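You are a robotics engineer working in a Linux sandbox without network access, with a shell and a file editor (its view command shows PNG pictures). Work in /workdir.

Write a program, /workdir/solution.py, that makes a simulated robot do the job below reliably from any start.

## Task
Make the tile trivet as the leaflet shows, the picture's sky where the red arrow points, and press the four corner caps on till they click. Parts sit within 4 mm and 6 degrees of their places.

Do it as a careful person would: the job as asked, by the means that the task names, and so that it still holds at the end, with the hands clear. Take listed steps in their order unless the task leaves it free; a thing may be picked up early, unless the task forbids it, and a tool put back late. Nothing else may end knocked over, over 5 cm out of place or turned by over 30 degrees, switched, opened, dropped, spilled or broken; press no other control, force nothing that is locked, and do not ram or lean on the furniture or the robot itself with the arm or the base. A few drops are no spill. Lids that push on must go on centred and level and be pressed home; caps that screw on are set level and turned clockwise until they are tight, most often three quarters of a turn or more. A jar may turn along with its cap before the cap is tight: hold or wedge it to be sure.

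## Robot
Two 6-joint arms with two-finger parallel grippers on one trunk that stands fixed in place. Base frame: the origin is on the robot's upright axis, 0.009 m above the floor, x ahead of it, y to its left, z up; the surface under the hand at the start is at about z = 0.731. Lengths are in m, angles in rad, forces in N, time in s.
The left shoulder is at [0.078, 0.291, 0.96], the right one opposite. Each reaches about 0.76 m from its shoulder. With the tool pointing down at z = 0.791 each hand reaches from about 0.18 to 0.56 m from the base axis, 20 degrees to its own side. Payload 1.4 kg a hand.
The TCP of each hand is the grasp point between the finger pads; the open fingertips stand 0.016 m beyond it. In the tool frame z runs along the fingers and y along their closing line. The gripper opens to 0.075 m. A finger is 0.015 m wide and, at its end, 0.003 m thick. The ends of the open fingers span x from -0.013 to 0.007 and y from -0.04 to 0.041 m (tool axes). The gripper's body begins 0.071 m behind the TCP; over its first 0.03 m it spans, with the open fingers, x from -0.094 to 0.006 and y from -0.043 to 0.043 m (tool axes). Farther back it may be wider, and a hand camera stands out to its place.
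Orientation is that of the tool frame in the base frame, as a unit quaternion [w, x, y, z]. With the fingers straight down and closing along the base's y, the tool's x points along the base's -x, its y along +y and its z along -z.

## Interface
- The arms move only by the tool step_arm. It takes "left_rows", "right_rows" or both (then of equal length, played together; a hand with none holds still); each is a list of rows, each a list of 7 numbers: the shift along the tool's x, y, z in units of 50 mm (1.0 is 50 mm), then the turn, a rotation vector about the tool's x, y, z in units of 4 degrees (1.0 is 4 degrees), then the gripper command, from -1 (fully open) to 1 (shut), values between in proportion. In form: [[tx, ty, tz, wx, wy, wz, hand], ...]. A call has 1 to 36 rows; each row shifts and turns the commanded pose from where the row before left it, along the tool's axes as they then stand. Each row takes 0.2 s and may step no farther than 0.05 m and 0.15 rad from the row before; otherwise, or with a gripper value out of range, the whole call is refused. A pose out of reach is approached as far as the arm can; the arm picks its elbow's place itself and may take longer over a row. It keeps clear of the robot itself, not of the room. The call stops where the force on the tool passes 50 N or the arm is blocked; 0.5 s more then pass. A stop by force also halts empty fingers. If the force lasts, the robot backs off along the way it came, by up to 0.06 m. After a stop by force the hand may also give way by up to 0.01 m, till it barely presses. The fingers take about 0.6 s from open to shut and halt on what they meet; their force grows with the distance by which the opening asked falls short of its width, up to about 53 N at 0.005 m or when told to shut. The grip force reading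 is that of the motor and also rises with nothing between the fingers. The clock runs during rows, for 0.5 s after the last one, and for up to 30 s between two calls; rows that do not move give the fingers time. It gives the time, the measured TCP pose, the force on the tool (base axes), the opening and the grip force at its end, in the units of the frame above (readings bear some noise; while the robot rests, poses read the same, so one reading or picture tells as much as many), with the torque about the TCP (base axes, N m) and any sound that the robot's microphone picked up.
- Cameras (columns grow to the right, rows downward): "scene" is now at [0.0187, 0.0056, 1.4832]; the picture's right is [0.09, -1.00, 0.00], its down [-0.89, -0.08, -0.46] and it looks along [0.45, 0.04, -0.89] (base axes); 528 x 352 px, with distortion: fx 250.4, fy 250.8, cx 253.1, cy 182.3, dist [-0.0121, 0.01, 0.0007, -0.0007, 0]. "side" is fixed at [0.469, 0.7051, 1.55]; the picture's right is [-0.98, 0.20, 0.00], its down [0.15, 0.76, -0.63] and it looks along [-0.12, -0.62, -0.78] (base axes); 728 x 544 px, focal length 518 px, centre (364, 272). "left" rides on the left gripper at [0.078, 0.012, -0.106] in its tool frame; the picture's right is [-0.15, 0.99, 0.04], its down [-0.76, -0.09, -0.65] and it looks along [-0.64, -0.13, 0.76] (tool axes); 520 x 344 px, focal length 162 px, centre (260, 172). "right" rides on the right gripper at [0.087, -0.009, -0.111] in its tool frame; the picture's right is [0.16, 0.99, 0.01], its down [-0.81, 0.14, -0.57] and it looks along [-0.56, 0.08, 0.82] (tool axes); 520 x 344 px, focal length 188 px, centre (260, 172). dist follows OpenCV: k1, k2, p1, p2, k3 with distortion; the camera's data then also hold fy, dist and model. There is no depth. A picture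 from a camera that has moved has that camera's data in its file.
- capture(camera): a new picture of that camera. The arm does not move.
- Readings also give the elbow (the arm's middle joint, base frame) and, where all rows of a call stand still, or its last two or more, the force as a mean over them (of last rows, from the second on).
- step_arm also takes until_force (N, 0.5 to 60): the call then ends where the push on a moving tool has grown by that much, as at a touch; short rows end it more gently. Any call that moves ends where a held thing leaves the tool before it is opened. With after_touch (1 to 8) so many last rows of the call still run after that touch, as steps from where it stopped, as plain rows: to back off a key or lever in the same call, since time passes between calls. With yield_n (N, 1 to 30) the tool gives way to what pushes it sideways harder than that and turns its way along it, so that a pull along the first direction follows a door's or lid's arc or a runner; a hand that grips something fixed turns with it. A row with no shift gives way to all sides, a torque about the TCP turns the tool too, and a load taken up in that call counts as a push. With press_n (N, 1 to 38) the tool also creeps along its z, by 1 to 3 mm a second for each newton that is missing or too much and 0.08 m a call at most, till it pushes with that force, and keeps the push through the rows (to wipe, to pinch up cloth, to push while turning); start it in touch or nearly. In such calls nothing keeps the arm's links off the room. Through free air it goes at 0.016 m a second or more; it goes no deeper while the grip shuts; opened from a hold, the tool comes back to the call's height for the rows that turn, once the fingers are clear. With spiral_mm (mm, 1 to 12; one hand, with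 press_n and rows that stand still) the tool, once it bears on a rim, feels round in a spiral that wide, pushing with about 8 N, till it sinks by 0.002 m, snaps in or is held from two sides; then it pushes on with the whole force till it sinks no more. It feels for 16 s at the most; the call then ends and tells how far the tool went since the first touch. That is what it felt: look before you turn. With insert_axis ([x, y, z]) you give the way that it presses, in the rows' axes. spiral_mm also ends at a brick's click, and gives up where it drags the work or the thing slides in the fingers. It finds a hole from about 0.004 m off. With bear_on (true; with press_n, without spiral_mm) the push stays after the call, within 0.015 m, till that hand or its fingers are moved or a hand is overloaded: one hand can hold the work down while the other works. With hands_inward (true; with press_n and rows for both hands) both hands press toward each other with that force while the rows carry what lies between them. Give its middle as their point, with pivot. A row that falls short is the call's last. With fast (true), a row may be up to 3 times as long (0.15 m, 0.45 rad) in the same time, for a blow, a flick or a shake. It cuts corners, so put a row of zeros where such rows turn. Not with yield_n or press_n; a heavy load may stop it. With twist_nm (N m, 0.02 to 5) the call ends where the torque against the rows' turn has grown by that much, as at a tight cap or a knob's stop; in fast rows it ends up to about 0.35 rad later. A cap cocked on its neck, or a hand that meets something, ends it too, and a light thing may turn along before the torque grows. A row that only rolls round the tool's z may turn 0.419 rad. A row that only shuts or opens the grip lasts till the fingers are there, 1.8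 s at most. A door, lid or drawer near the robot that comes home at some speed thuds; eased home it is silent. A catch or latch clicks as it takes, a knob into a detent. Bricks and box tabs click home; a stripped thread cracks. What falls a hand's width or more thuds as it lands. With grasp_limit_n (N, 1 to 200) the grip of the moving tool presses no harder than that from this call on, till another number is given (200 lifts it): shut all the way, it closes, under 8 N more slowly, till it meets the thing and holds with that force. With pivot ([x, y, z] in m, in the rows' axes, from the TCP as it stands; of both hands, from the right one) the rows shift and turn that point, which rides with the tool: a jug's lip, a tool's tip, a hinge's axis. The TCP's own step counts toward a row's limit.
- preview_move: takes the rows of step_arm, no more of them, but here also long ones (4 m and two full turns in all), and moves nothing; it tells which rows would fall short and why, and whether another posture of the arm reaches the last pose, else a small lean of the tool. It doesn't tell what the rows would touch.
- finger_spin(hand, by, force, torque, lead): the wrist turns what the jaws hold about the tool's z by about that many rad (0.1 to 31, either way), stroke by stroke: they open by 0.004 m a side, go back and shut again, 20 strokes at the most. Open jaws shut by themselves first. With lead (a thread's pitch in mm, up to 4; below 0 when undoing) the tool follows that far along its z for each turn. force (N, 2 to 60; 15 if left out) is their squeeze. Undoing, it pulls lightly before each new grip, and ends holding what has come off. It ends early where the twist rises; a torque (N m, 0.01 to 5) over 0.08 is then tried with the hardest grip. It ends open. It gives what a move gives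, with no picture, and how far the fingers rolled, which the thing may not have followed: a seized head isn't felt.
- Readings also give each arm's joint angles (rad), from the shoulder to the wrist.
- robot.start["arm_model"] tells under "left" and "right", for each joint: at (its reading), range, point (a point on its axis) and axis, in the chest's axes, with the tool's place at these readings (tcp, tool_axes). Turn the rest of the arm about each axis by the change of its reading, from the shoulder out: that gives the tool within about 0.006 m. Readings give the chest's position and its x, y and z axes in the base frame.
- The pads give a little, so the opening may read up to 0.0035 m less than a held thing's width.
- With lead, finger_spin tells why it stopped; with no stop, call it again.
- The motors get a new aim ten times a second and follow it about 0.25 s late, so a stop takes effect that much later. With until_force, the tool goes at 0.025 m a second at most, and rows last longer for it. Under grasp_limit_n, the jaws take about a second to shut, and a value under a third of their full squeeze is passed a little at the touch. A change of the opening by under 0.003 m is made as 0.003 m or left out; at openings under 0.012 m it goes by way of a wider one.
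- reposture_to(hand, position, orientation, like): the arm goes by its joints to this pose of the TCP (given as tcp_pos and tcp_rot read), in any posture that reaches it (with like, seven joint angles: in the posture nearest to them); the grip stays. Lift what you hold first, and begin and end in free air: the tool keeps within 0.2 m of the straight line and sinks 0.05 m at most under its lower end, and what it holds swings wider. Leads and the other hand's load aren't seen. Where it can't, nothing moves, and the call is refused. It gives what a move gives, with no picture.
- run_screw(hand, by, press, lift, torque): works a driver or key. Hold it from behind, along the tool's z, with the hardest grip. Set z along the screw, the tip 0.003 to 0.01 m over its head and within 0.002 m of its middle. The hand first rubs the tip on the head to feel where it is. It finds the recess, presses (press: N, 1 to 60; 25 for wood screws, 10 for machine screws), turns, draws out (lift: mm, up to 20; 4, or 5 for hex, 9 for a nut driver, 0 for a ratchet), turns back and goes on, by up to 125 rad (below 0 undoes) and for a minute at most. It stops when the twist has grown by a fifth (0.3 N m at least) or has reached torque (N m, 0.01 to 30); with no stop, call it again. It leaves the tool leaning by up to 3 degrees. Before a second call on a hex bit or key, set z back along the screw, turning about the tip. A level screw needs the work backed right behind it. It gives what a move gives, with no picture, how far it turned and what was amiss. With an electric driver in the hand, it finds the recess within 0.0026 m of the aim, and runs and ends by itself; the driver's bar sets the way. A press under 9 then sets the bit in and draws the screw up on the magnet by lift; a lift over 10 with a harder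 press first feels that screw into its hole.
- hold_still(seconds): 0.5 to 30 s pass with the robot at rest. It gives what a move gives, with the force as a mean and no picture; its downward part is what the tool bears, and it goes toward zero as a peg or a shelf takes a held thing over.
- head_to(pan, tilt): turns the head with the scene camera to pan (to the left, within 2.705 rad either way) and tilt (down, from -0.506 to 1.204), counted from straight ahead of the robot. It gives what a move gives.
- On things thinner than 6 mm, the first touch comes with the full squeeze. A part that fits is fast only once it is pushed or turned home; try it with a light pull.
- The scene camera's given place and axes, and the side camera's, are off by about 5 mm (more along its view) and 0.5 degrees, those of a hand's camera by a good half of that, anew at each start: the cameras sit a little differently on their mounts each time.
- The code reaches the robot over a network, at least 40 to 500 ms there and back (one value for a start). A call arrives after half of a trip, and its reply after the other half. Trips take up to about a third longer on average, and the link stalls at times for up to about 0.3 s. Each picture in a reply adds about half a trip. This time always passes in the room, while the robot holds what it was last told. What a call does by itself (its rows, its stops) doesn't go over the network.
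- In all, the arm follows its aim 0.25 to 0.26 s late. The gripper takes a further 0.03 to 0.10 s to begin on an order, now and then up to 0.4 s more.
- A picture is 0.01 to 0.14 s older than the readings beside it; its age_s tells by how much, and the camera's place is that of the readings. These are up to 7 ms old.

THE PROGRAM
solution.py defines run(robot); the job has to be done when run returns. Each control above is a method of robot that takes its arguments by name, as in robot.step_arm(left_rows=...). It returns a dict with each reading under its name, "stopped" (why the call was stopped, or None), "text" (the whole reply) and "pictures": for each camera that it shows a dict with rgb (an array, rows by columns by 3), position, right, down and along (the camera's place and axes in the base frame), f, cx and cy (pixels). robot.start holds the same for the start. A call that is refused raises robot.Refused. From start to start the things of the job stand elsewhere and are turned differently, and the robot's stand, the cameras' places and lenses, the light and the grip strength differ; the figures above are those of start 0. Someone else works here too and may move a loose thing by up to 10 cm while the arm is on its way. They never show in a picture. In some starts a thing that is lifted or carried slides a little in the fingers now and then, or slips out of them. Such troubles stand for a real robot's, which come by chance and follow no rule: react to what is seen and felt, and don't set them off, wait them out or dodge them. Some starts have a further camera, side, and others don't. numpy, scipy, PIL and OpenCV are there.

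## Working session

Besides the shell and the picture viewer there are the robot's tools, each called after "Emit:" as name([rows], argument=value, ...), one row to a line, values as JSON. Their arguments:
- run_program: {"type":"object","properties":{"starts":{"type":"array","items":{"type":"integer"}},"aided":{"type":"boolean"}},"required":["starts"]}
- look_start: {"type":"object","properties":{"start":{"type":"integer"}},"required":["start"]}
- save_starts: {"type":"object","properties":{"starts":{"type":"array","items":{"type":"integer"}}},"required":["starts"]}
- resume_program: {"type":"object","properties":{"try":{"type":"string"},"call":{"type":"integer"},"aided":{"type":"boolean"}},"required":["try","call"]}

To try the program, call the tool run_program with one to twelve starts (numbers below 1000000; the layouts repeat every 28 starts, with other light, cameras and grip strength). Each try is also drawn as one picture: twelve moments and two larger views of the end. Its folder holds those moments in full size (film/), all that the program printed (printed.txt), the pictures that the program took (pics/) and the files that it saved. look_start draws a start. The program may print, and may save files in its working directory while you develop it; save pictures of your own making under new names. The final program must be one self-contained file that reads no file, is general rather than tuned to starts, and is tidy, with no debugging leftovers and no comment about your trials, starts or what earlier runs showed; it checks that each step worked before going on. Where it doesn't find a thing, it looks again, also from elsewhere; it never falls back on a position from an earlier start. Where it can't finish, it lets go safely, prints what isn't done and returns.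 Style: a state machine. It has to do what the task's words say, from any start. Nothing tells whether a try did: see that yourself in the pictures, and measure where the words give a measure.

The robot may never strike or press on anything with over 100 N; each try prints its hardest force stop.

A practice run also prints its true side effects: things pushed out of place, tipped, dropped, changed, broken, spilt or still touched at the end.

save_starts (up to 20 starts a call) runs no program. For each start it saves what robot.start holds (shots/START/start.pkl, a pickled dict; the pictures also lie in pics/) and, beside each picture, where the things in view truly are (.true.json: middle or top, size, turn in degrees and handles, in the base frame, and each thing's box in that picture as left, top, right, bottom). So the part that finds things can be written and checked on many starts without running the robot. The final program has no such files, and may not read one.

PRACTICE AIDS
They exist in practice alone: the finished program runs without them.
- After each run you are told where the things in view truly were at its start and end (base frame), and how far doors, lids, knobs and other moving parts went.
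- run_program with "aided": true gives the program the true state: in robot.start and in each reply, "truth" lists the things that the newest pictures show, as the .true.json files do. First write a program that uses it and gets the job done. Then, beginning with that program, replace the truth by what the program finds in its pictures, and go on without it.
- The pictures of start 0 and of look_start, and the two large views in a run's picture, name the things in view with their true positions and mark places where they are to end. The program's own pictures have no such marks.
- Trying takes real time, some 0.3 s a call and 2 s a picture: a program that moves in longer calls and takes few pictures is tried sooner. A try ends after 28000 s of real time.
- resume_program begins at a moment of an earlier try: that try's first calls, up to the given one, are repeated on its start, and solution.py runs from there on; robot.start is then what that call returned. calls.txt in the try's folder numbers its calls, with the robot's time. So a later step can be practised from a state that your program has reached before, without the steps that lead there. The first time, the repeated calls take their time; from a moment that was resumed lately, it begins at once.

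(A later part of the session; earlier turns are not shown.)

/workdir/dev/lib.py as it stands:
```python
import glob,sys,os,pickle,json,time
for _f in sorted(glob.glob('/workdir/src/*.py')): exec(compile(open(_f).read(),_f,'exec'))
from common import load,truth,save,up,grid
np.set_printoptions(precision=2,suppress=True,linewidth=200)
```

```bash
cd /workdir && cat src/60*.py
```

```text
# ---------------------------------------------------------------- planning

HOVER = 0.045
JAW_ROOM = 0.009
CARRY_TILTS = np.array([-30, -15, 0, 10, 20, 30, 38, 45]) * DEG
BUILD_TILTS = np.array([-10, 0, 5, 10, 15, 20, 25, 30]) * DEG
# Costs rank the ways to do a thing: about 0 is easy, 10 is risky.
DETOUR_COST, AWKWARD_SLOT, AWKWARD_GRASP = 4.0, 3.0, 9.0
Move = collections.namedtuple("Move", "cost arm part grasp goal")


def cheapest(moves):
    return min(moves, key=lambda move: move.cost)


def hand_points(opening):
    """Points on the outside of the gripper and its camera, in the tool's frame."""
    finger = MM * np.array([[7, 0, 16], [-7, 0, 16], [7, 3, 16], [0, 3, 16], [-7, 3, 16], [-17, 3, 6],
                            [-32, 4, -9], [-55, 15, -32], [-90, 30, -71], [7, 12, -9], [7, 30, -52]])
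    body = MM * np.array([[6, 46, -75], [0, 46, -105], [-94, 46, -105], [-80, 30, -170],
                          [-10, 35, -170], [85, 25, -92], [103, 25, -105], [45, 10, -125]])
    half = np.r_[finger + [0, opening / 2, 0], body]
    return np.r_[half, half * [1, -1, 1]]


def opening_for(shape):
    return 2 * shape.size[1] + JAW_ROOM


def grasps_for(shape, building):
    """Tool poses in the part's frame, and what each costs.

    For building, tiles are held at their upper and lower edges, and rails so that the
    hand camera sees one of their holes.
    """
    sides, offsets = np.array([0, 180]), np.zeros(1)
    if shape.kind == "cap":
        sides = np.arange(0, 360, 20)
    elif shape.kind == "tile":
        sides, offsets = (sides, [0.004]) if building else (np.arange(0, 360, 90), [-0.008, 0.004, 0.016])
    else:
        offsets = [shape.size[0] - 0.076] if building else np.linspace(-0.7, 0.7, 7) * shape.size[0]
    side, offset, tilt = combinations(sides * DEG, offsets, BUILD_TILTS if building else CARRY_TILTS)
    corner = 7 * MM * np.sin(tilt)
    spots = spin(Z, side) @ shift(corner - offset, 0, 2 * MM + np.abs(corner))
    cost = (tilt / (0.25 if building else 0.5)) ** 2 + 2 * (offset / shape.size[0]) ** 2
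    return hand_at(spots, tilt), cost


def effort(table, relief, arm, poses, opening):
    """What it costs to have the hand at these poses: infinite out of reach, high among things."""
    cost = np.full(poses.shape[:-2], np.inf)
    able = arm.reaches(poses)
    able[able] = arm.reaches(raised(poses[able], HOVER))
    points = carried(poses[able], hand_points(opening))
    intrusion = np.maximum(relief[map_cells(points)] + table.height - points[..., 2], 0).max(-1, initial=0)
    elbow = arm.joints_for(poses[able])[:, 2]
    cost[able] = (np.minimum((intrusion / 0.0025) ** 2, 4000 * intrusion)
                  + 8 * np.maximum(0.85 - elbow, 0) + 3 * np.maximum(elbow - 2.5, 0))
    return cost


def grasp_costs(table, arm, part, poses, building):
    """The cost of each grasp for the part lying at each of the poses."""
    grasps, cost = grasps_for(part.shape, building)
    return cost + effort(table, table.relief(part), arm, poses[:, None] @ grasps, opening_for(part.shape))


def easiest_grasp(table, part, poses):
    return np.min([grasp_costs(table, arm, part, poses, False).min(1) for arm in table.arms], 0)


def slot_costs(table, arm, shape, slots, boards):
    """The cost of each grasp at each slot, for each pose of the board, which has to stay in sight."""
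    hands = slots[:, None] @ grasps_for(shape, True)[0]
    aside = np.maximum(length(origin(hands @ arm.mount)[..., :2]) - 0.16, 0)
    return 80 * aside + effort(table, table.fixtures, arm, boards[:, None, None] @ hands, opening_for(shape))


def best_of(part, arm, cost, goals, grasps):
    goal, grasp = np.unravel_index(cost.argmin(), cost.shape)
    return Move(cost.min(), arm, part, grasps[grasp], goals[goal])


def best_build(table, part, slots):
    """The cheapest way to bring the part straight to its slot."""
    board = table.board.pose
    return cheapest(best_of(part, arm, grasp_costs(table, arm, part, part.pose[None], True)
                            + slot_costs(table, arm, part.shape, slots, board[None])[0],
                            board @ slots, grasps_for(part.shape, True)[0]) for arm in table.arms)


def resting_places(table, part, reserved=False):
    """Free poses on the table for the part, and what each costs for being cramped."""
    others = [other for other in [table.board] + table.loose() if other is not part]
    room = depth_inside(table.top & ~(table.area(others, 0) | reserved) & (MAP_X > 0.2))
    turns = {"cap": [0, 90, 180, 270], "tile": np.arange(0, 360, 30), "rail": np.arange(0, 360, 15)}
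    x, y, turn = combinations(np.arange(0.24, 0.58, 0.02), np.arange(-0.66, 0.6, 0.02), turns[part.shape.kind])
    poses = level(x, y, table.height, turn * DEG)
    clearance = room[map_cells(carried(poses, part.shape.underside))].min(1)
    free = np.flatnonzero(clearance >= min(0.012, clearance.max()))
    chosen = np.random.default_rng(0).permutation(free)[:1500]
    return poses[chosen], 100 * np.maximum(0.028 - clearance[chosen], 0)


def best_detour(table, part, slots, board, reserved=False):
    """The cheapest move to a place on the table from which the part can be built in."""
    places, cramped = resting_places(table, part, reserved)
    onward = np.min([(grasp_costs(table, arm, part, places, True)
                      + slot_costs(table, arm, part.shape, slots, board[None])[0].min(0)).min(1)
                     for arm in table.arms], 0)
    # Failing that, a place between the arms lets the other one take over.
    onward = np.minimum(onward, 10 + 30 * length(origin(places)[:, :2] - [0.33, 0]))
    later = DETOUR_COST + cramped + onward + 2 * length(origin(places) - origin(part.pose))
    grasps, counted_twice = grasps_for(part.shape, False)
    return cheapest(best_of(part, arm, grasp_costs(table, arm, part, part.pose[None], False) - counted_twice
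                            + grasp_costs(table, arm, part, places, False) + later[:, None],
                            places, grasps) for arm in table.arms)


def best_drag(table, part):
    """The best way to drag a part by a fingertip on its top, to where it is easier to grasp."""
    bearing, way = np.meshgrid(np.arange(0, 360, 20) * DEG, np.arange(0.02, 0.11, 0.02), indexing="ij")
    goals = shift(way * np.cos(bearing), way * np.sin(bearing)) @ part.pose
    relief, cells = table.relief(part), map_cells(carried(goals, part.shape.underside))
    bumps = np.abs(relief[cells] + table.height - part.pose[2, 3]) + 0.02 * ~table.top[cells]
    goals, crossing = goals.reshape(-1, 4, 4), 3000 * bumps.mean(2).cumsum(1).ravel()
    later = np.minimum(easiest_grasp(table, part, goals), 20 + 60 * length(origin(goals)[:, :2] - [0.35, 0]))
    x, y, swing, lean, twist = combinations([-1, 0, 1], [-1, 0, 1], np.arange(0, 360, 45) * DEG,
                                            np.array([5, 25, 42, 50, 57]) * DEG, np.array([-90, 0, 90]) * DEG)
    inner = np.clip(part.shape.size - 0.01, 0, 0.06)
    spots = carried(part.pose, np.c_[x * inner[0], y * inner[1], 0 * x + part.shape.size[2]])
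    heel = shift(7 * MM * np.cos(twist), -3 * MM * np.sin(twist))
    moves = []
    for arm in table.arms:
        away = origin(part.pose) - SHOULDERS[arm.side]
        hands = hand_at(level(*spots.T, swing + np.arctan2(away[1], away[0])), lean) @ spin(Z, twist) @ heel
        cost = effort(table, relief, arm, hands, 0) + (lean / 0.5) ** 2 + np.abs(x) + np.abs(y)
        best = cost.argsort()[:60]
        touches = inverse(part.pose) @ hands[best]
        cost = cost[best] + effort(table, relief, arm, goals[:, None] @ touches, 0)
        moves.append(best_of(part, arm, cost + (later + crossing + 10 * way.ravel())[:, None], goals, touches))
    return cheapest(moves)


def step_costs(table, steps, boards):
    """What each of the steps costs at best, for each pose of the board."""
    shapes = {part.name: part.shape for part in table.parts}
    return np.array([np.min([(slot_costs(table, arm, shapes[name], slots[:1], boards)[:, 0]
                              + grasps_for(shapes[name], True)[1]).min(1) for arm in table.arms], 0)
                     for name, slots in steps])


def best_tow(table, steps):
    """The best way to pull the board by a peg into easier reach, and the area that it sweeps."""
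    board = table.board
    side, tilt = combinations(np.arange(0, 360, 30) * DEG, np.array([0, 20]) * DEG)
    bearing = np.arange(0, 360, 20) * DEG
    pull = 0.02 * np.c_[np.cos(bearing), np.sin(bearing), 0 * bearing]
    crowd = np.array([carried(part.pose, part.shape.underside) for part in table.loose()])
    tows = []
    for peg in [origin(slots[0]) for name, slots in steps if name == "cap"]:
        stages = [board.pose]
        for _ in range(7):  # the board swings into line behind the peg
            hitch = origin(stages[-1] @ shift(*peg))
            turn = np.cross(hitch - origin(stages[-1]), pull)[:, 2] / (2 * peg @ peg)
            stages.append(level(*(hitch + pull).T, heading(stages[-1]) + turn) @ shift(*-peg))
        stages = np.array(stages[1:])
        near = np.abs(carried(inverse(stages)[:, :, None], crowd)) < board.shape.size + [4 * MM, 4 * MM, 1]
        crossed = np.logical_or.accumulate(near.all(4).any(3)).sum(2).ravel()
        goals = stages.reshape(-1, 4, 4)
        overhang = (~table.top[map_cells(carried(goals, board.shape.underside))]).sum(1)
        work = step_costs(table, steps, goals).clip(0, 10)
        later = (0.5 * work.sum(0) + 5 * np.maximum(work - AWKWARD_SLOT / 2, 0).sum(0) + 2.5 * crossed
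                 + 3 * overhang + 15 * length(origin(goals) - origin(board.pose)))
        grasps = hand_at(shift(*peg) @ spin(Z, side) @ shift(3 * MM * tilt, 0, 1.5 * MM + 7 * MM * tilt), tilt)
        for arm in table.arms:
            cost = effort(table, table.fixtures, arm, np.r_[[board.pose], goals][:, None] @ grasps, 0.02)
            cost = cost[0] + cost[1:] + 4 * tilt + later[:, None]
            far, direction = np.unravel_index(cost.min(1).argmin(), stages.shape[:2])
            tows.append((best_of(board, arm, cost, goals, grasps), stages[:far + 1, direction]))
    tow, stages = min(tows, key=lambda option: option[0].cost)
    return tow, table.area([board], 4 * MM, stages @ inverse(board.pose))


def leaflet(unit):
    """The steps in their order: the part's name and the poses on the board that it may take."""
    def slots(x, y, z, turns):
        return level(x * unit, y * unit, z * unit, np.array(turns) * DEG)

    side, top = PEGS[1]
    return ([("short rail", slots(x, 0, 0, [90, 270])) for x in (-side, side)]
            + [("long rail", slots(0, top, 0, [0, 180]))]
            + [(f"tile {column + 1} of row {row + 1}",
                slots((column - 1.5) * PITCH, (1 - row) * PITCH, 0, [0]))
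               for row in range(3) for column in range(4)]
            + [("long rail", slots(0, -top, 0, [0, 180]))]
            + [("cap", slots(*peg, RAIL_HEIGHT, np.arange(0, 360, 20))) for peg in PEGS])
```

```bash
cd /workdir && cat src/70*.py src/75*.py src/80*.py
```

```text
# ---------------------------------------------------------------- handling

# How far a pose may lie from its guess (x, y, z, roll, pitch, yaw).
ON_TABLE = np.array([5 * MM, 5 * MM, 1 * MM, 0.2 * DEG, 0.2 * DEG, 4 * DEG])
IN_HAND = {"tile": np.array([3 * MM, 1 * MM, 0.7 * MM, 0.2 * DEG, 1 * DEG, 0.5 * DEG]),
           "rail": np.array([3 * MM, 1 * MM, 0.7 * MM, 0.2 * DEG, 1 * DEG, 0.5 * DEG]),
           "cap": np.array([3 * MM, 1 * MM, 0.05 * MM, 0.1 * DEG, 0.1 * DEG, 0.1 * DEG])}


def measure(view, shape, guess, others=()):
    """The pose of a part that lies within some millimetres of the guess, and how well it fits."""
    along = 10 if shape.kind == "rail" else 3
    x, y, turn = combinations(np.arange(-along, along + 1) * MM, np.arange(-3, 4) * MM,
                              np.arange(-2, 3) * MM / max(shape.size[0], 0.04))
    spread = ON_TABLE * ([1, 1, 0.05, 1, 1, 0.01] if shape.kind == "cap" else 1)
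    return view.fit(shape, view.choose(shape, guess @ level(x, y, 0, turn)), spread, others, (2, 1.5))


class Handler:
    """Moves the arms over the table, and picks parts up and puts them down."""

    def __init__(self, robot):
        self.robot = robot
        self.arms = [Arm(robot, side) for side in SHOULDERS]
        self.table = None
        self.scene_error = shift()

    def travel(self, arm, goal):
        """Takes the hand to the goal, over whatever lies between."""
        path = arm.route(goal)
        if self.table:
            points = hand_points(max(arm.width, arm.opening))
            if arm.load:
                half_x, half_y, _ = arm.load.shape.size
                underside = np.c_[tuple(combinations(np.linspace(-half_x, half_x, 15), [-half_y, half_y], 0))]
                points = np.r_[points, carried(arm.hold, underside)]
            points = carried(path, points)
            ground = self.table.relief(arm.load)[map_cells(points)] + self.table.height
            lift = (ground + 0.008 - points[..., 2]).max(1).clip(0, 0.12)
            path = raised(path, ndimage.uniform_filter1d(ndimage.maximum_filter1d(lift, 25), 13))
        arm.follow(np.r_[straight(arm.pose, path[0]), path, straight(path[-1], goal)], 0.04)
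        arm.settle(goal, 6 * MM)

    def park(self, arm):
        outward = np.sign(SHOULDERS[arm.side][1])
        aside = hand_at(level(0.2, 0.56 * outward, 0.96, 1.1 * outward))
        if length(origin(aside) - origin(arm.pose)) > 0.03:
            self.travel(arm, aside)

    def call(self, arm, goal):
        """Brings an arm to the goal with the other one out of the way."""
        for other in self.arms:
            if other is not arm:
                self.park(other)
        self.travel(arm, goal)

    def overview(self):
        for arm in sorted(self.arms, key=lambda arm: -abs(arm.pose[1, 3])):
            self.park(arm)
        picture = self.robot.capture(camera="scene")["pictures"]["scene"]
        return View(picture, self.scene_error @ camera_pose(picture))

    def locate(self, arm, part, reach):
        """Measures a loose part with the hand camera."""
        view, shape = arm.look(), part.shape
        guess, score = view.search(shape, part.pose, reach, SMALL_TURNS[shape.kind], 1.5 * MM)
        pose, share = measure(view, shape, guess, self.table.solids(part))
        if score < 0.6 or share < 0.4:
            self.table.false_finds.append((shape, origin(part.pose)))
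            part.pose = None
            raise Setback(f"the {part.name} is not where it was seen")
        part.pose = pose

    def touch_down(self, arm, depth):
        """Lowers the hand until it rests lightly on something, about this far below."""
        arm.nudge(-UP * (depth + 2 * MM))
        for _ in range(5):
            before = arm.pose[2, 3]
            arm.nudge(-UP * 2 * MM)
            if before - arm.pose[2, 3] < 0.5 * MM:
                return
        raise Setback("found nothing to rest on")

    def pick(self, arm, part, grasp):
        arm.opening = opening_for(part.shape)
        self.call(arm, raised(part.pose @ grasp, HOVER))
        self.locate(arm, part, 0.025)
        above = part.shape.size[2] + 5 * MM
        for _ in range(4):
            arm.go(raised(part.pose @ grasp, above))
            self.locate(arm, part, 0.008)
            if length((origin(part.pose @ grasp) - origin(arm.pose))[:2]) < 2 * MM:
                break
        arm.settle(part.pose @ grasp, 1.2 * MM)
        arm.grip(0)
        if abs(arm.width - 2 * part.shape.size[1] + 1 * MM) > 3.5 * MM:
            raise Setback(f"the fingers missed the {part.name}")
        along, _, deep = origin(inverse(arm.pose) @ part.pose) - origin(inverse(grasp))
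        arm.load, arm.hold = part, shift(along, 0, deep) @ inverse(grasp)
        arm.go(raised(arm.pose, 0.02))
        self.check_hold(arm, arm.look())

    def check_hold(self, arm, view):
        """Measures how the part sits in the fingers."""
        shape = arm.load.shape
        if arm.width < 2 * shape.size[1] - 5 * MM:
            raise Setback(f"the {arm.load.name} slipped out")
        if shape.kind == "cap":
            arm.hold = arm.hold @ spin(Z, np.arctan2(-arm.hold[1, 0], arm.hold[1, 1]))
        crosswise = abs(arm.hold[1, 0]) > 0.7
        spread = IN_HAND[shape.kind][[1, 0, 2, 4, 3, 5] if crosswise else slice(None)]
        slides = shift(*combinations(np.arange(-0.012, 0.0121, MM), [-MM, 0, MM]))
        slides = slides[length(origin(slides)) < shape.size[0] / 3]
        pose, share = view.fit(shape, view.choose(shape, arm.pose @ slides @ arm.hold), spread,
                               radii=(2, 1.5))
        if share < 0.4:
            raise Setback(f"the {arm.load.name} has shifted in the fingers")
        arm.hold = inverse(arm.pose) @ pose

    def let_go(self, arm, rise):
        arm.grip(arm.width + 6 * MM)
        arm.load = arm.hold = None
        arm.settle(raised(arm.pose, rise), 4 * MM)

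    def put_down(self, arm, goal):
        """Sets the held part on the table."""
        part = arm.load
        self.travel(arm, raised(goal @ inverse(arm.hold), HOVER))
        self.check_hold(arm, arm.look())
        arm.settle(raised(goal @ inverse(arm.hold), 4 * MM), 3 * MM)
        self.touch_down(arm, 3 * MM)
        pose = arm.pose @ arm.hold
        part.pose = level(pose[0, 3], pose[1, 3], self.table.height, heading(pose))
        self.let_go(arm, 0.03)
# ---------------------------------------------------------------- building

class Builder(Handler):
    """Fits the parts to the board."""

    def sight_board(self, arm, view):
        """The board's pose as this arm's camera sees it now."""
        board = self.table.board
        others = [(arm.load.shape, arm.pose @ arm.hold)] if arm.load else []
        pose, share = view.fit(board.shape, board.pose, ON_TABLE, others, radii=(5, 3, 2))
        if share < 0.75:
            guess, _ = view.search(board.shape, board.pose, 0.03, SMALL_TURNS["board"], 2 * MM)
            pose, share = max((pose, share), view.fit(board.shape, guess, ON_TABLE, others),
                              key=lambda found: found[1])
        if share < 0.5:
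            raise Setback("the board is not where it was")
        board.pose = level(pose[0, 3], pose[1, 3], board.pose[2, 3], heading(pose))
        return pose

    def align(self, arm, goal, tolerance):
        """Steers the held part to a pose over the board by eye; returns the board's pose."""
        ends = np.outer([-1, 1], [arm.load.shape.size[0], 0, 0])
        for attempt in range(14):
            view = arm.look()
            self.check_hold(arm, view)
            board = self.sight_board(arm, view)
            miss = carried(board @ goal, ends) - carried(arm.pose @ arm.hold, ends)
            if length(miss * [1, 1, 0.5]).max() < tolerance * (1 + 0.08 * attempt):
                return board
            arm.go(board @ goal @ inverse(arm.hold))
        raise Setback(f"the {arm.load.name} does not come to rest over its place")

    def offset(self, arm, place):
        """How far the two ends of the held part are from a place, in its axes."""
        ends = np.outer([-1, 1], [arm.load.shape.size[0], 0, 0])
        return carried(inverse(place) @ arm.pose @ arm.hold, ends) - ends

    def fit_rail(self, arm, slot):
        """Threads a rail onto its two pegs and lets it down."""
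        unit = self.table.unit
        threaded = PEG_HEIGHT * unit - arm.load.shape.boxes[1, 0, 2]
        tiled = any(part.slot is not None and part.shape.kind == "tile" for part in self.table.parts)
        lowest = TILE_HEIGHT * unit if tiled else 0
        for _ in range(4):
            place = self.align(arm, raised(slot, threaded + 4 * MM), 0.9 * MM) @ slot
            arm.nudge(-UP * 0.015, 0.004)
            for sway in CORNERS * 2 * MM:
                if self.offset(arm, place)[:, 2].max() > threaded - 5 * MM:
                    arm.nudge(np.r_[sway, 0])
                    arm.nudge(np.r_[-sway, 0])
            if self.offset(arm, place)[:, 2].max() < threaded - 5 * MM:
                break
            arm.nudge(UP * 0.014)
        else:
            raise Setback("the rail does not go onto its pegs")
        self.touch_down(arm, max(self.offset(arm, place)[:, 2].mean() - lowest, 0))
        self.let_go(arm, 0.03)

    def fingers_to(self, arm, spot):
        """Brings the shut fingers over a spot on the board, their flat sides toward its y."""
        turn, tilt, roll = combinations([0, np.pi], BUILD_TILTS, np.array([-10, 0, 10]) * DEG)
        hands = hand_at(spot @ spin(Z, turn) @ shift(z=7 * MM * np.abs(np.sin(tilt))), tilt, roll)
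        costs = np.array([effort(self.table, self.table.fixtures, other, self.table.board.pose @ hands, 0)
                          + 0.2 * length(other.joints_for(self.table.board.pose @ hands) - other.joints)
                          + (tilt / 0.3) ** 2 + (roll / 0.12) ** 2 + 2 * (other is not arm)
                          for other in self.arms])
        which, best = np.unravel_index(costs.argmin(), costs.shape)
        if np.isinf(costs.min()):
            raise Setback("the board is out of reach")
        arm, hand = self.arms[which], hands[best]
        arm.opening = 0
        self.call(arm, raised(self.table.board.pose @ hand, 0.02))
        hand = self.sight_board(arm, arm.look()) @ hand
        arm.settle(raised(hand, 0.014), 2.5 * MM)
        arm.settle(hand, 1.2 * MM)
        return arm

    def push_tile(self, arm, slot, turn, way):
        """Pushes a tile home along its y, turned by turn, from this far out."""
        spot = slot @ spin(Z, turn) @ shift(0, -PITCH / 2 * self.table.unit - way - 0.011, 3 * MM)
        arm = self.fingers_to(arm, spot)
        direction = (self.table.board.pose @ spot)[:3, 1]
        arm.nudge(direction * (way + 0.014))
        arm.nudge(-direction * 0.011)
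        arm.settle(raised(arm.pose, 0.025), 4 * MM)
        return arm

    def lay_tile(self, arm, slot):
        """Sets a tile against its left neighbour, short of its place, and pushes it home.

        The last one of a row is slid in along the right rail.
        """
        pitch = PITCH * self.table.unit
        column = round(slot[0, 3] / pitch + 1.5)
        short = 0.013
        side, back = (1, pitch + 5 * MM) if column == 3 else (-1, short)
        start = slot @ shift(-side * 4 * MM, -back)
        self.align(arm, raised(start, 0.019), 2 * MM)
        board = self.align(arm, raised(start, 2.5 * MM), 1 * MM)
        arm.nudge(board[:3, 0] * side * 9 * MM)
        if column == 3:
            arm.nudge(board[:3, 1] * 0.016)
            if self.offset(arm, board @ start)[:, 1].mean() < 8 * MM:
                raise Setback("the row's last tile does not go in")
            arm.nudge(board[:3, 1] * (back - short - 0.016))
        self.touch_down(arm, 1 * MM)
        way = -self.offset(arm, board @ slot)[:, 1].mean()
        self.let_go(arm, 0.02)
        arm = self.push_tile(arm, slot, 0, way)
        if column == 2:
            arm = self.push_tile(arm, slot, np.pi / 2, 0)
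        return arm

    def press_cap(self, arm, slot):
        raise NotImplementedError
# ---------------------------------------------------------------- the job

def viewpoints(arm, board, count):
    """Varied poses from which the arm's camera sees the board, well above the table."""
    random = np.random.default_rng(1)
    x, y, z, turn, tilt, roll = random.uniform([-0.2, -0.2, 0.07, -2.6, -0.3, -0.45],
                                               [0.06, 0.2, 0.18, 2.6, 0.7, 0.45], (6000, 6)).T
    poses = hand_at(shift(*origin(board)) @ level(x, y, z, turn), tilt, roll)
    poses = poses[arm.reaches(poses, 0.1)]
    hand = carried(poses, hand_points(0))
    poses = poses[(hand[..., 0].min(1) > 0.22) & (hand[..., 0].max(1) < board[0, 3] + 0.12)
                  & (hand[..., 2].min(1) > board[2, 3] + 0.06)]
    marks = carried(board, np.c_[tuple(combinations([-0.1, 0, 0.1], [-0.08, 0, 0.08], 0))])
    shown = arm.look().shows(carried(arm.pose @ inverse(poses), marks)).sum(1)
    sight = origin(poses @ arm.mount) - origin(board)
    poses = poses[(shown >= 7) & (length(sight) < 0.33) & (sight[:, 2] > 0.6 * length(sight))]
    if len(poses) < count:
        raise Setback("the board is too far away to look at")
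    joints = arm.joints_for(poses) * [3, 2, 1.5, 1.5, 2, 0.8]
    chosen = [length(joints - joints.mean(0)).argmin()]
    while len(chosen) < count:
        chosen.append(length(joints[:, None] - joints[chosen]).min(1).argmax())
    return poses[sorted(chosen, key=lambda index: joints[index, 5])]


class Job(Builder):
    """The state machine. Each state is a method that returns the next one, or None at the end."""

    def __init__(self, robot):
        super().__init__(robot)
        self.steps = leaflet(MM)
        self.carry = None
        self.setbacks = 0

    def run(self, state):
        while state:
            try:
                state = state()
            except (Setback, self.robot.Refused) as trouble:
                print("Setback:", trouble)
                self.setbacks += 1
                state = self.recover if self.setbacks < 8 else None

    def measure_up(self):
        """Finds the board, and from views of it the kit's scale and the arms' errors."""
        self.robot.head_to(pan=0.0, tilt=1.05)
        scene = self.overview()
        face = TABLE_HEIGHT + BOARD_HEIGHT * MM
        eye, seen = origin(scene.pose), find_board(scene, board_shape(1), face)
        scale = (eye[2] - face) / (eye[2] - seen[2, 3])
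        board, shape = level(*eye + scale * (origin(seen) - eye), heading(seen)), board_shape(scale)
        sightings = {}
        for arm in self.arms:
            arm.grip(0.02)
            sightings[arm] = []
            for pose in viewpoints(arm, board, 12):
                self.call(arm, pose)
                view = arm.look()
                guess, _ = view.search(shape, board, 0.06, SMALL_TURNS["board"], 3 * MM)
                found, share = view.fit(shape, guess, np.repeat([0.02, 0.1], 3), radii=(10, 6, 4, 2, 2))
                if share > 0.8:
                    sightings[arm].append((arm.joints, arm.mount, inverse(view.pose) @ found))
            if len(sightings[arm]) < 8:
                raise Setback("too few good views of the board")
        scene = self.overview()
        if length(between(seen, find_board(scene, board_shape(1), face))[[0, 1, 5]] * [1, 1, 0.1]) > 2 * MM:
            raise Setback("the board was moved")
        board, factor = calibrate(sightings, board)
        self.table = table = Table(self.arms, scale * factor, board)
        self.steps = leaflet(table.unit)
        self.scene_error = board @ inverse(find_board(scene, table.board.shape, face))
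        scene.pose = self.scene_error @ scene.pose
        table.find_surface(scene)
        table.survey(scene)
        table.find_fixtures()
        return self.plan

    def survey(self):
        view, board = self.overview(), self.table.board
        guess, _ = view.search(board.shape, board.pose, 0.12, np.arange(-40, 41, 5) * DEG, 5 * MM)
        board.pose, _ = view.fit(board.shape, guess, ON_TABLE * [1, 1, 1e-3, 1e-3, 1e-3, 1], radii=(2, 1.5, 1.5))
        self.table.survey(view)
        return self.plan

    def plan(self):
        name, slots = self.steps[0]
        goals = self.table.board.pose @ slots
        parts = [part for part in self.table.loose() if part.name == name]
        if not parts:
            raise Setback(f"no {name} in sight")
        self.carry = min((best_carry(self.table, part, goals, True) for part in parts), key=lambda c: c.cost)
        self.then = self.build
        if self.carry.cost > DETOUR_COST:
            detour = min((best_detour(self.table, part, goals) for part in parts), key=lambda c: c.cost)
            if detour.cost < self.carry.cost:
                self.carry, self.then = detour, self.move_over
        if np.isinf(self.carry.cost):
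            raise Setback(f"cannot reach the {name}")
        return self.fetch

    def fetch(self):
        self.pick(self.carry.arm, self.carry.part, self.carry.grasp)
        return self.then

    def move_over(self):
        self.put_down(self.carry.arm, self.carry.goal)
        return self.survey

    def build(self):
        _, arm, part, _, goal = self.carry
        board = self.table.board
        slot = inverse(board.pose) @ goal
        self.travel(arm, raised(goal @ inverse(arm.hold), 0.036))
        skill = {"rail": self.fit_rail, "tile": self.lay_tile, "cap": self.press_cap}[part.shape.kind]
        arm = skill(arm, slot) or arm
        view = arm.look()
        place = self.sight_board(arm, view) @ slot
        pose, share = view.fit(part.shape, place, ON_TABLE)
        print(part.name, (between(place, pose) / np.repeat([MM, DEG], 3)).round(1), round(share, 2))
        part.slot = slot
        board.shape = board.shape.joined(part.shape, slot)
        self.steps.pop(0)
        self.setbacks = 0
        return self.survey if self.steps else None

    def recover(self):
        for arm in self.arms:
            if arm.pose[2, 3] < self.table.height + 0.15:
                self.let_go(arm, 0.04)
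        return self.survey


def run(robot):
    job = Job(robot)
    job.run(job.measure_up)
```

```bash
cd /workdir && cat exp/rec.py exp/e7.py; cat lg; ls dev; ls runs 2>/dev/null | tail; ls
```

```text
# ---- development wrapper: trace, record, checkpoints
import pickle as _pk, os as _os, time as _tm, sys as _sys
np.set_printoptions(precision=1,suppress=True,linewidth=250)
_U=np.repeat([MM,DEG],3)
class _Rec:
    def __init__(s,robot,n=0):
        s.r=robot; s.start=robot.start; s.Refused=robot.Refused; s.n=n; s.t=0; s.last={}
        s.f=open('rec.pkl','wb'); s.keep('start',{},robot.start)
    def keep(s,name,k,r):
        q={a:b for a,b in r.items() if a not in('pictures',)}
        q['pictures']={c:{a:b for a,b in p.items() if a!='rgb'} for c,p in (r.get('pictures') or {}).items()}
        if name=='capture':
            for c,p in r['pictures'].items(): q['pictures'][c]['png']=cv2.imencode('.png',np.asarray(p['rgb']))[1]
        _pk.dump((s.n,name,k,q),s.f); s.f.flush()
    def __getattr__(s,name):
        def f(**k):
            s.n+=1; r=getattr(s.r,name)(**k); s.t=r.get('time_s',s.t); s.keep(name,k,r)
            if name!='capture': s.last=r
            ex=[l for l in r.get('text','').split('\n') if any(w in l for w in('sound','click','thud','heard'))]
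            if r.get('stopped') or ex: LOG('  !!',r.get('stopped'),ex)
            return r
        return f
_G={'log':None,'rob':None,'depth':0,'draw':None}
def LOG(*a):
    print(_G['rob'].n,' '*_G['depth'],*[round(float(x),2) if isinstance(x,(float,np.floating)) else x for x in a],file=_G['log'],flush=True)
def _wrap(cls,name,pre=None,post=None):
    if not hasattr(cls,name): return
    f=getattr(cls,name)
    def g(s,*a,**k):
        if pre: pre(s,*a,**k)
        _G['depth']+=1
        try: r=f(s,*a,**k)
        finally: _G['depth']-=1
        if post: post(r,s,*a,**k)
        return r
    g.__name__=name; setattr(cls,name,g)
def _fitlog(r,v,sh,g,*a,**k):
    LOG('fit',sh.kind,between(g,r[0])/_U,r[1])
    e=sh.edges_from(origin(inverse(r[0])@v.pose)); P=carried(r[0],e[:,:3])
    with open('fits.pkl','ab') as f: _pk.dump((_G['rob'].n,sh.kind,v.pixels(P).astype(np.float32),v.shows(P),v.pose,g,r[0],sh.unit,sh.size),f)
_wrap(View,'fit',post=_fitlog)
_wrap(View,'search',post=lambda r,v,sh,g,*a:v.pose[2,3]<1.3 and LOG('search',sh.kind,(between(g,r[0])/_U)[[0,1,5]],r[1]))
def _looklog(v,a):
    with open('looks.pkl','ab') as f: _pk.dump((_G['rob'].n,a.side,v.pose,a.pose,a.width),f)
_wrap(Arm,'look',post=_looklog)
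def _n0(s,*a,**k): s._p=s.pose
_wrap(Arm,'nudge',_n0,lambda r,s,v,*a,**k:LOG('nudge',v/MM,k or '','->',(origin(s.pose)-origin(s._p))/MM,between(s._p,s.pose)[3:]/DEG,np.array(r[s.side+'_contact_force'])))
_wrap(Arm,'go',_n0,lambda r,s,g,*a,**k:LOG('go',(origin(g)-origin(s._p))/MM,'left',(origin(g)-origin(s.pose))/MM,between(s.pose,g)[3:]/DEG))
_wrap(Arm,'grip',_n0,lambda r,s,o,**k:LOG('grip',o/MM,s.width/MM,(origin(s.pose)-origin(s._p))/MM))
_wrap(Handler,'travel',lambda s,a,g,*r,**k:LOG('travel',a.side,origin(g)/MM,a.joints_for(g)))
for _n in 'pick put_down let_go touch_down align fit_rail lay_tile push_tile press_cap fingers_to tow draw_in seat tamp measure'.split():
    _wrap(Job,_n,lambda s,*a,_n=_n,**k:LOG(_n))
_wrap(Job,'offset',post=lambda r,*a:LOG('offset',r.ravel()/MM))
def _state(name):
    def pre(s):
        LOG('STATE',name,s.steps[0][0] if s.steps else '','t=%d real=%d'%(_G['rob'].t,_tm.time()-_G['t0']))
        if name=='fetch': c=s.carry; LOG('STATE  carry',c.cost,c.arm.side,c.part.name,origin(c.part.pose)[:2]/MM,'->',origin(c.goal)[:2]/MM,'tilt',np.arcsin(-c.grasp[2,0])/DEG)
        if name=='plan':
            _os.makedirs('ck',exist_ok=True)
            with open('ck/%d.pkl'%_G['rob'].n,'wb') as f: _P(f).dump({k:v for k,v in s.__dict__.items() if k not in('carry','then')})
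    return pre
class _P(_pk.Pickler):
    def persistent_id(s,o):
        if o is _G['rob']: return 'robot'
        if isinstance(o,type) and globals().get(o.__name__) is o: return o.__name__
class _L(_pk.Unpickler):
    def persistent_load(s,i): return _G['rob'] if i=='robot' else globals()[i]
for _n in 'measure_up survey plan fetch move_over build recover arrange inspect check_step move_board reach_out look_around finish give_up'.split(): _wrap(Job,_n,_state(_n))
_print=print
def print(*a,**k):
    if 'file' not in k and _G['log']: LOG('PRINT',*a)
    _print(*a,**k)
RESUME=None
def run(robot):
    _G['log']=open('log.txt','w'); _G['t0']=_tm.time(); _G['rob']=rob=_Rec(robot,RESUME[1] if RESUME else 0)
    job=Job(rob); _G['job']=job
    if RESUME:
        job.__dict__.update(_L(open('/workdir/runs/%s/ck/%d.pkl'%RESUME,'rb')).load())
        T=job.table; N=Table(T.arms,T.unit/MM,T.board.pose); T.board.shape=N.board.shape
        for p,q in zip(T.parts,N.parts):
            p.shape=q.shape
            for k,v in q.__dict__.items(): p.__dict__.setdefault(k,v)
            if p.slot is not None: T.board.shape=T.board.shape.joined(p.shape,p.slot)
        for k,v in N.__dict__.items(): T.__dict__.setdefault(k,v)
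        if 'after_resume' in globals(): return after_resume(job)
    job.run(job.plan if RESUME else job.measure_up)
def TXT(r): LOG('TEXT',[l for l in r['text'].split('\n') if not l.startswith(('left','right','chest','head'))],[k for k in r if not k.startswith(('left','right','chest','head'))])
def press(arm,f,n=3,**k):
    p=arm.pose; r=arm.play(np.zeros((n,6)),press_n=f,insert_axis=(-UP@arm.pose[:3,:3]).tolist(),**k)
    LOG('press',f,k,(origin(arm.pose)-origin(p))/MM,between(p,arm.pose)[3:]/DEG,r[arm.side+'_contact_force'],arm.width/MM); TXT(r); return r
def after_resume(job):
    T=job.table
    for i in 1,0:
        goals=T.board.pose@job.steps[-4+i][1]
        c=min((best_carry(T,p,goals,True) for p in T.loose() if p.name=='cap'),key=lambda c:c.cost); arm=c.arm
        LOG('STATE cap',c.cost,arm.side)
        try:
            job.pick(arm,c.part,c.grasp); slot=inverse(T.board.pose)@c.goal@c.grasp@arm.hold
            slot=level(*origin(inverse(T.board.pose)@c.goal),heading(slot))
            job.travel(arm,raised(T.board.pose@slot@inverse(arm.hold),.025))
            place=job.align(arm,raised(slot,.012),.8*MM)@slot
            arm.nudge(-UP*.012,.003); job.offset(arm,place); arm.look()
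            if i: 
                press(arm,30,spiral_mm=4); job.offset(arm,place); arm.look()
                press(arm,36,10); job.offset(arm,place); arm.look()
            else:
                for f in 6,12,20,28,36: press(arm,f,8); job.offset(arm,place)
            arm.look(); job.let_go(arm,.03); c.part.slot=slot; job.sight_board(arm,arm.look())
        except (Setback,job.robot.Refused) as e: print(e); job.recover()
    job.survey()
    part=T.parts[9]; arm=job.arms[0]
    for tilt,roll,turn,f in (.75,0,0,3),(0,.9,-np.pi/2,6):
        d=origin(part.pose)-SHOULDERS['left']; az=np.arctan2(d[1],d[0]); u=np.r_[d[:2],0]/length(d[:2])
        H=lambda:hand_at(level(*origin(part.pose)+UP*(.0105+.007*np.sin(tilt)+.003*np.sin(roll)),az+turn),tilt,roll)
        LOG('STATE drag',arm.reaches(H())); arm.opening=0
        job.call(arm,raised(H(),.04)); job.locate(arm,part,.025); arm.settle(raised(H(),.004)); job.touch_down(arm,.003)
        arm.nudge(-UP*f*3*MM); arm.look(); arm.nudge(-u*.04); arm.look(); arm.settle(raised(arm.pose,.04),.005); job.locate(arm,part,.05)
    job.survey()
    arm=job.arms[0]; peg=lambda:T.board.pose@shift(*PEGS[3]*T.unit,.0155*T.unit/MM)
    H=lambda:hand_at(level(*origin(peg()),-.6))
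    arm.opening=.02; job.call(arm,raised(H(),.03)); job.sight_board(arm,arm.look()); arm.settle(H(),1.5*MM); arm.grip(0); goal=shift(-.025,.02)@arm.pose
    LOG('STATE tow')
    arm.settle(goal,3*MM); job.sight_board(arm,arm.look()); job.let_go(arm,.03); job.sight_board(arm,arm.look())
#!/bin/bash
# lg RUN from to [grep]
awk -v a=${2:-0} -v b=${3:-99999} '$1>=a && $1<=b' /workdir/runs/$1*/log.txt | sed 's/  */ /g; s/\[ /[/g; s/ \]/]/g; s/-0\.\([] ]\)/0\1/g; s/\.\([] ]\)/\1/g' | grep -E "${4:-.}" | cut -c1-200
cal.py
cal0.pkl
cal10.pkl
cal2.py
cal21.pkl
cal3.py
common.py
d7.pkl
fine.py
fine2.py
j1.py
j2.py
j3.py
lib.py
m1.py
m2.py
m3.py
m4.py
m5.py
m6.py
pic.npy
replay.py
rv.py
s0.pkl
s10.pkl
s21.pkl
sub.py
t1.py
t2.py
t3.py
t4.py
t5.py
t6.py
t7.py
t8.py
tex.py
tr.py
008_start21
009_start21
010_start21
011_start15
012_start15
013_start15
014_start15
014_start21
015_start15
016_start15
build.py
dev
exp
lg
pics
runs
shots
solution.py
src
start0
v
```

View /workdir/start0/pics/000_scene.png

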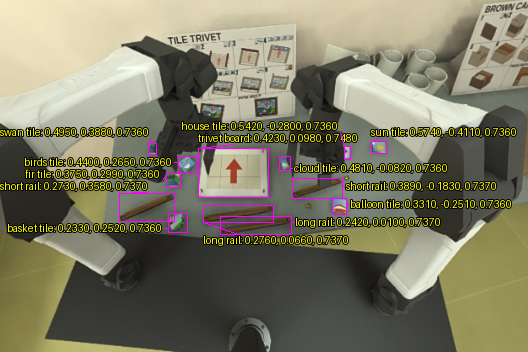

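```bash
cd /workdir && ls v | head -50; ls runs/016_start15; cat dev/sub.py; cat dev/t8.py; cat dev/t7.py; ls shots | head -50
```

```text
a.png
b.png
c.png
calls.txt
film
film.png
fits.pkl
log.txt
looks.pkl
pics
printed.txt
rec.pkl
solution.py
def sub(f,a,b):
    import glob
    f=glob.glob('/workdir/src/%s*.py'%f)[0] if f[0].isdigit() else f
    s=open(f).read(); assert s.count(a)==1,(f,a,s.count(a)); open(f,'w').write(s.replace(a,b))
def span(f,a,b,new):
    import glob
    f=glob.glob('/workdir/src/%s*.py'%f)[0] if f[0].isdigit() else f
    s=open(f).read(); assert s.count(a)==1,(f,a,s.count(a)); i=s.index(a); j=s.index(b,i+1) if b else len(s); open(f,'w').write(s[:i]+new+s[j:])
from lib import *
from t5 import Fake
names='sun cloud balloon birds peak ridge basket house swan boat fir path'.split()
def world(st):
    """table from the start's scene picture (surface), parts from the truth"""
    tr=truth(st); b=[t for t in tr if 'board' in t['name']][0]; k=(b['size'][0]+b['size'][1])/.436; z=b['foot_top_z'][0]
    T=Table([],k,level(*b['centre'][:2],z+.014*k,b['yaw']*DEG)); T.arms=[Arm(Fake(),h) for h in SHOULDERS]
    for a in T.arms: a.mount=shift(.083,0,-.108)
    for i,p in enumerate(T.parts):
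        c=[t for t in tr if t['name']==(names[i]+' tile' if i<12 else p.name)]
        if c: p.pose=level(*c[0]['centre'][:2],z,c[0]['yaw']*DEG); tr.remove(c[0])
    T.bare=np.outer((MAP_Y>-.65)&(MAP_Y<b['centre'][1]+.42),(MAP_X>.19)&(MAP_X<.9)); T.find_fixtures(); return T
if __name__=='__main__':
  f=lambda q:''.join('X' if x>9 else str(int(x)) for x in q)
  for st in range(28):
    T=world(st); o=[]; t=time.time()
    for p in T.loose():
        e=easiest_grasp(T,p,p.pose[None])[0]
        if e>AWKWARD_GRASP:
            m=best_drag(T,p); o.append('%s%s:%.0f drag %.0f %s'%(p.name[:5],origin(p.pose)[:2],e,m.cost,(origin(m.goal)-origin(p.pose))[:2]))
    S=leaflet(T.unit); q=step_costs(T,S,T.board.pose[None])[:,0]
    if q.max()>AWKWARD_SLOT:
        m,sw=best_tow(T,S); o.insert(0,'TOW %.0f %s %d %s clear %d'%(m.cost,(origin(m.goal)-origin(T.board.pose))[:2],wrapped(heading(m.goal)-heading(T.board.pose))/DEG,f(step_costs(T,S,m.goal[None])[:,0]),len(T.lying_in(sw))))
    print(st,origin(T.board.pose)[:2],round(heading(T.board.pose)/DEG),f(q),*o,'%.0fs'%(time.time()-t))
from lib import *
names='sun cloud balloon birds peak ridge basket house swan boat fir path'.split()
def draw(T,v):
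    im,_=v.from_above(shift(z=T.height+.008),MAP_X,MAP_Y); im=im.astype('u1')
    cv2.drawContours(im,cv2.findContours(T.top.astype('u1'),cv2.RETR_LIST,1)[0],-1,(255,0,255))
    for p in T.loose(): cv2.polylines(im,[footprint(p.pose,grown(np.array([-p.shape.size,p.shape.size]),.005))],True,(255,0,0) if p.shape.kind=='cap' else (255,255,0))
    return np.ascontiguousarray(im.transpose(1,0,2)[::-1,::-1][50:-60,80:-40])
if __name__=='__main__':
  ims=[]
  for st in sys.argv[1:]:
    if st[0]=='p': d=pickle.load(open(f'../runs/004_start{st[1:]}/d.pkl','rb')); pic=d['scene'][0]; tr=d['truth']
    else: pic=load(st)['pictures']['scene']; tr=truth(st)
    b=[t for t in tr if 'board' in t['name']][0]; k=(b['size'][0]+b['size'][1])/.436
    B=level(*b['centre'][:2],b['foot_top_z'][0]+.012*k,b['yaw']*DEG)
    v=View(pic,camera_pose(pic)); t=time.time()
    try: Bs=find_board(v,board_shape(k),.747)
    except Setback: print(st,'no board'); continue
    v.pose=B@inverse(Bs)@v.pose
    T=Table([],k,B); T.find_surface(v); T.survey(v); T.find_fixtures(); o=[]
    for i,p in enumerate(T.parts):
        c=[t for t in tr if t['name']==(names[i]+' tile' if i<12 else p.name)]; s='%.2f'%p.score
        if c and p.pose is not None:
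            c=min(c,key=lambda t:length(t['centre']-origin(p.pose))); e=length((c['centre']-origin(p.pose))[:2])*1000; a=wrapped((heading(p.pose)-c['yaw']*DEG)*(1 if i<12 else 2))/DEG
            s+='(%d,%d)'%(e,a)
        o.append(s[1:])
    print(st,'%.1fs'%(time.time()-t),*o); ims.append(draw(T,v))
  save('a',grid(ims,2))
0
1
10
11
12
13
14
15
16
17
18
19
2
20
21
22
23
24
25
26
27
28
29
3
30
31
32
33
34
35
36
37
38
39
4
5
6
7
8
9
```

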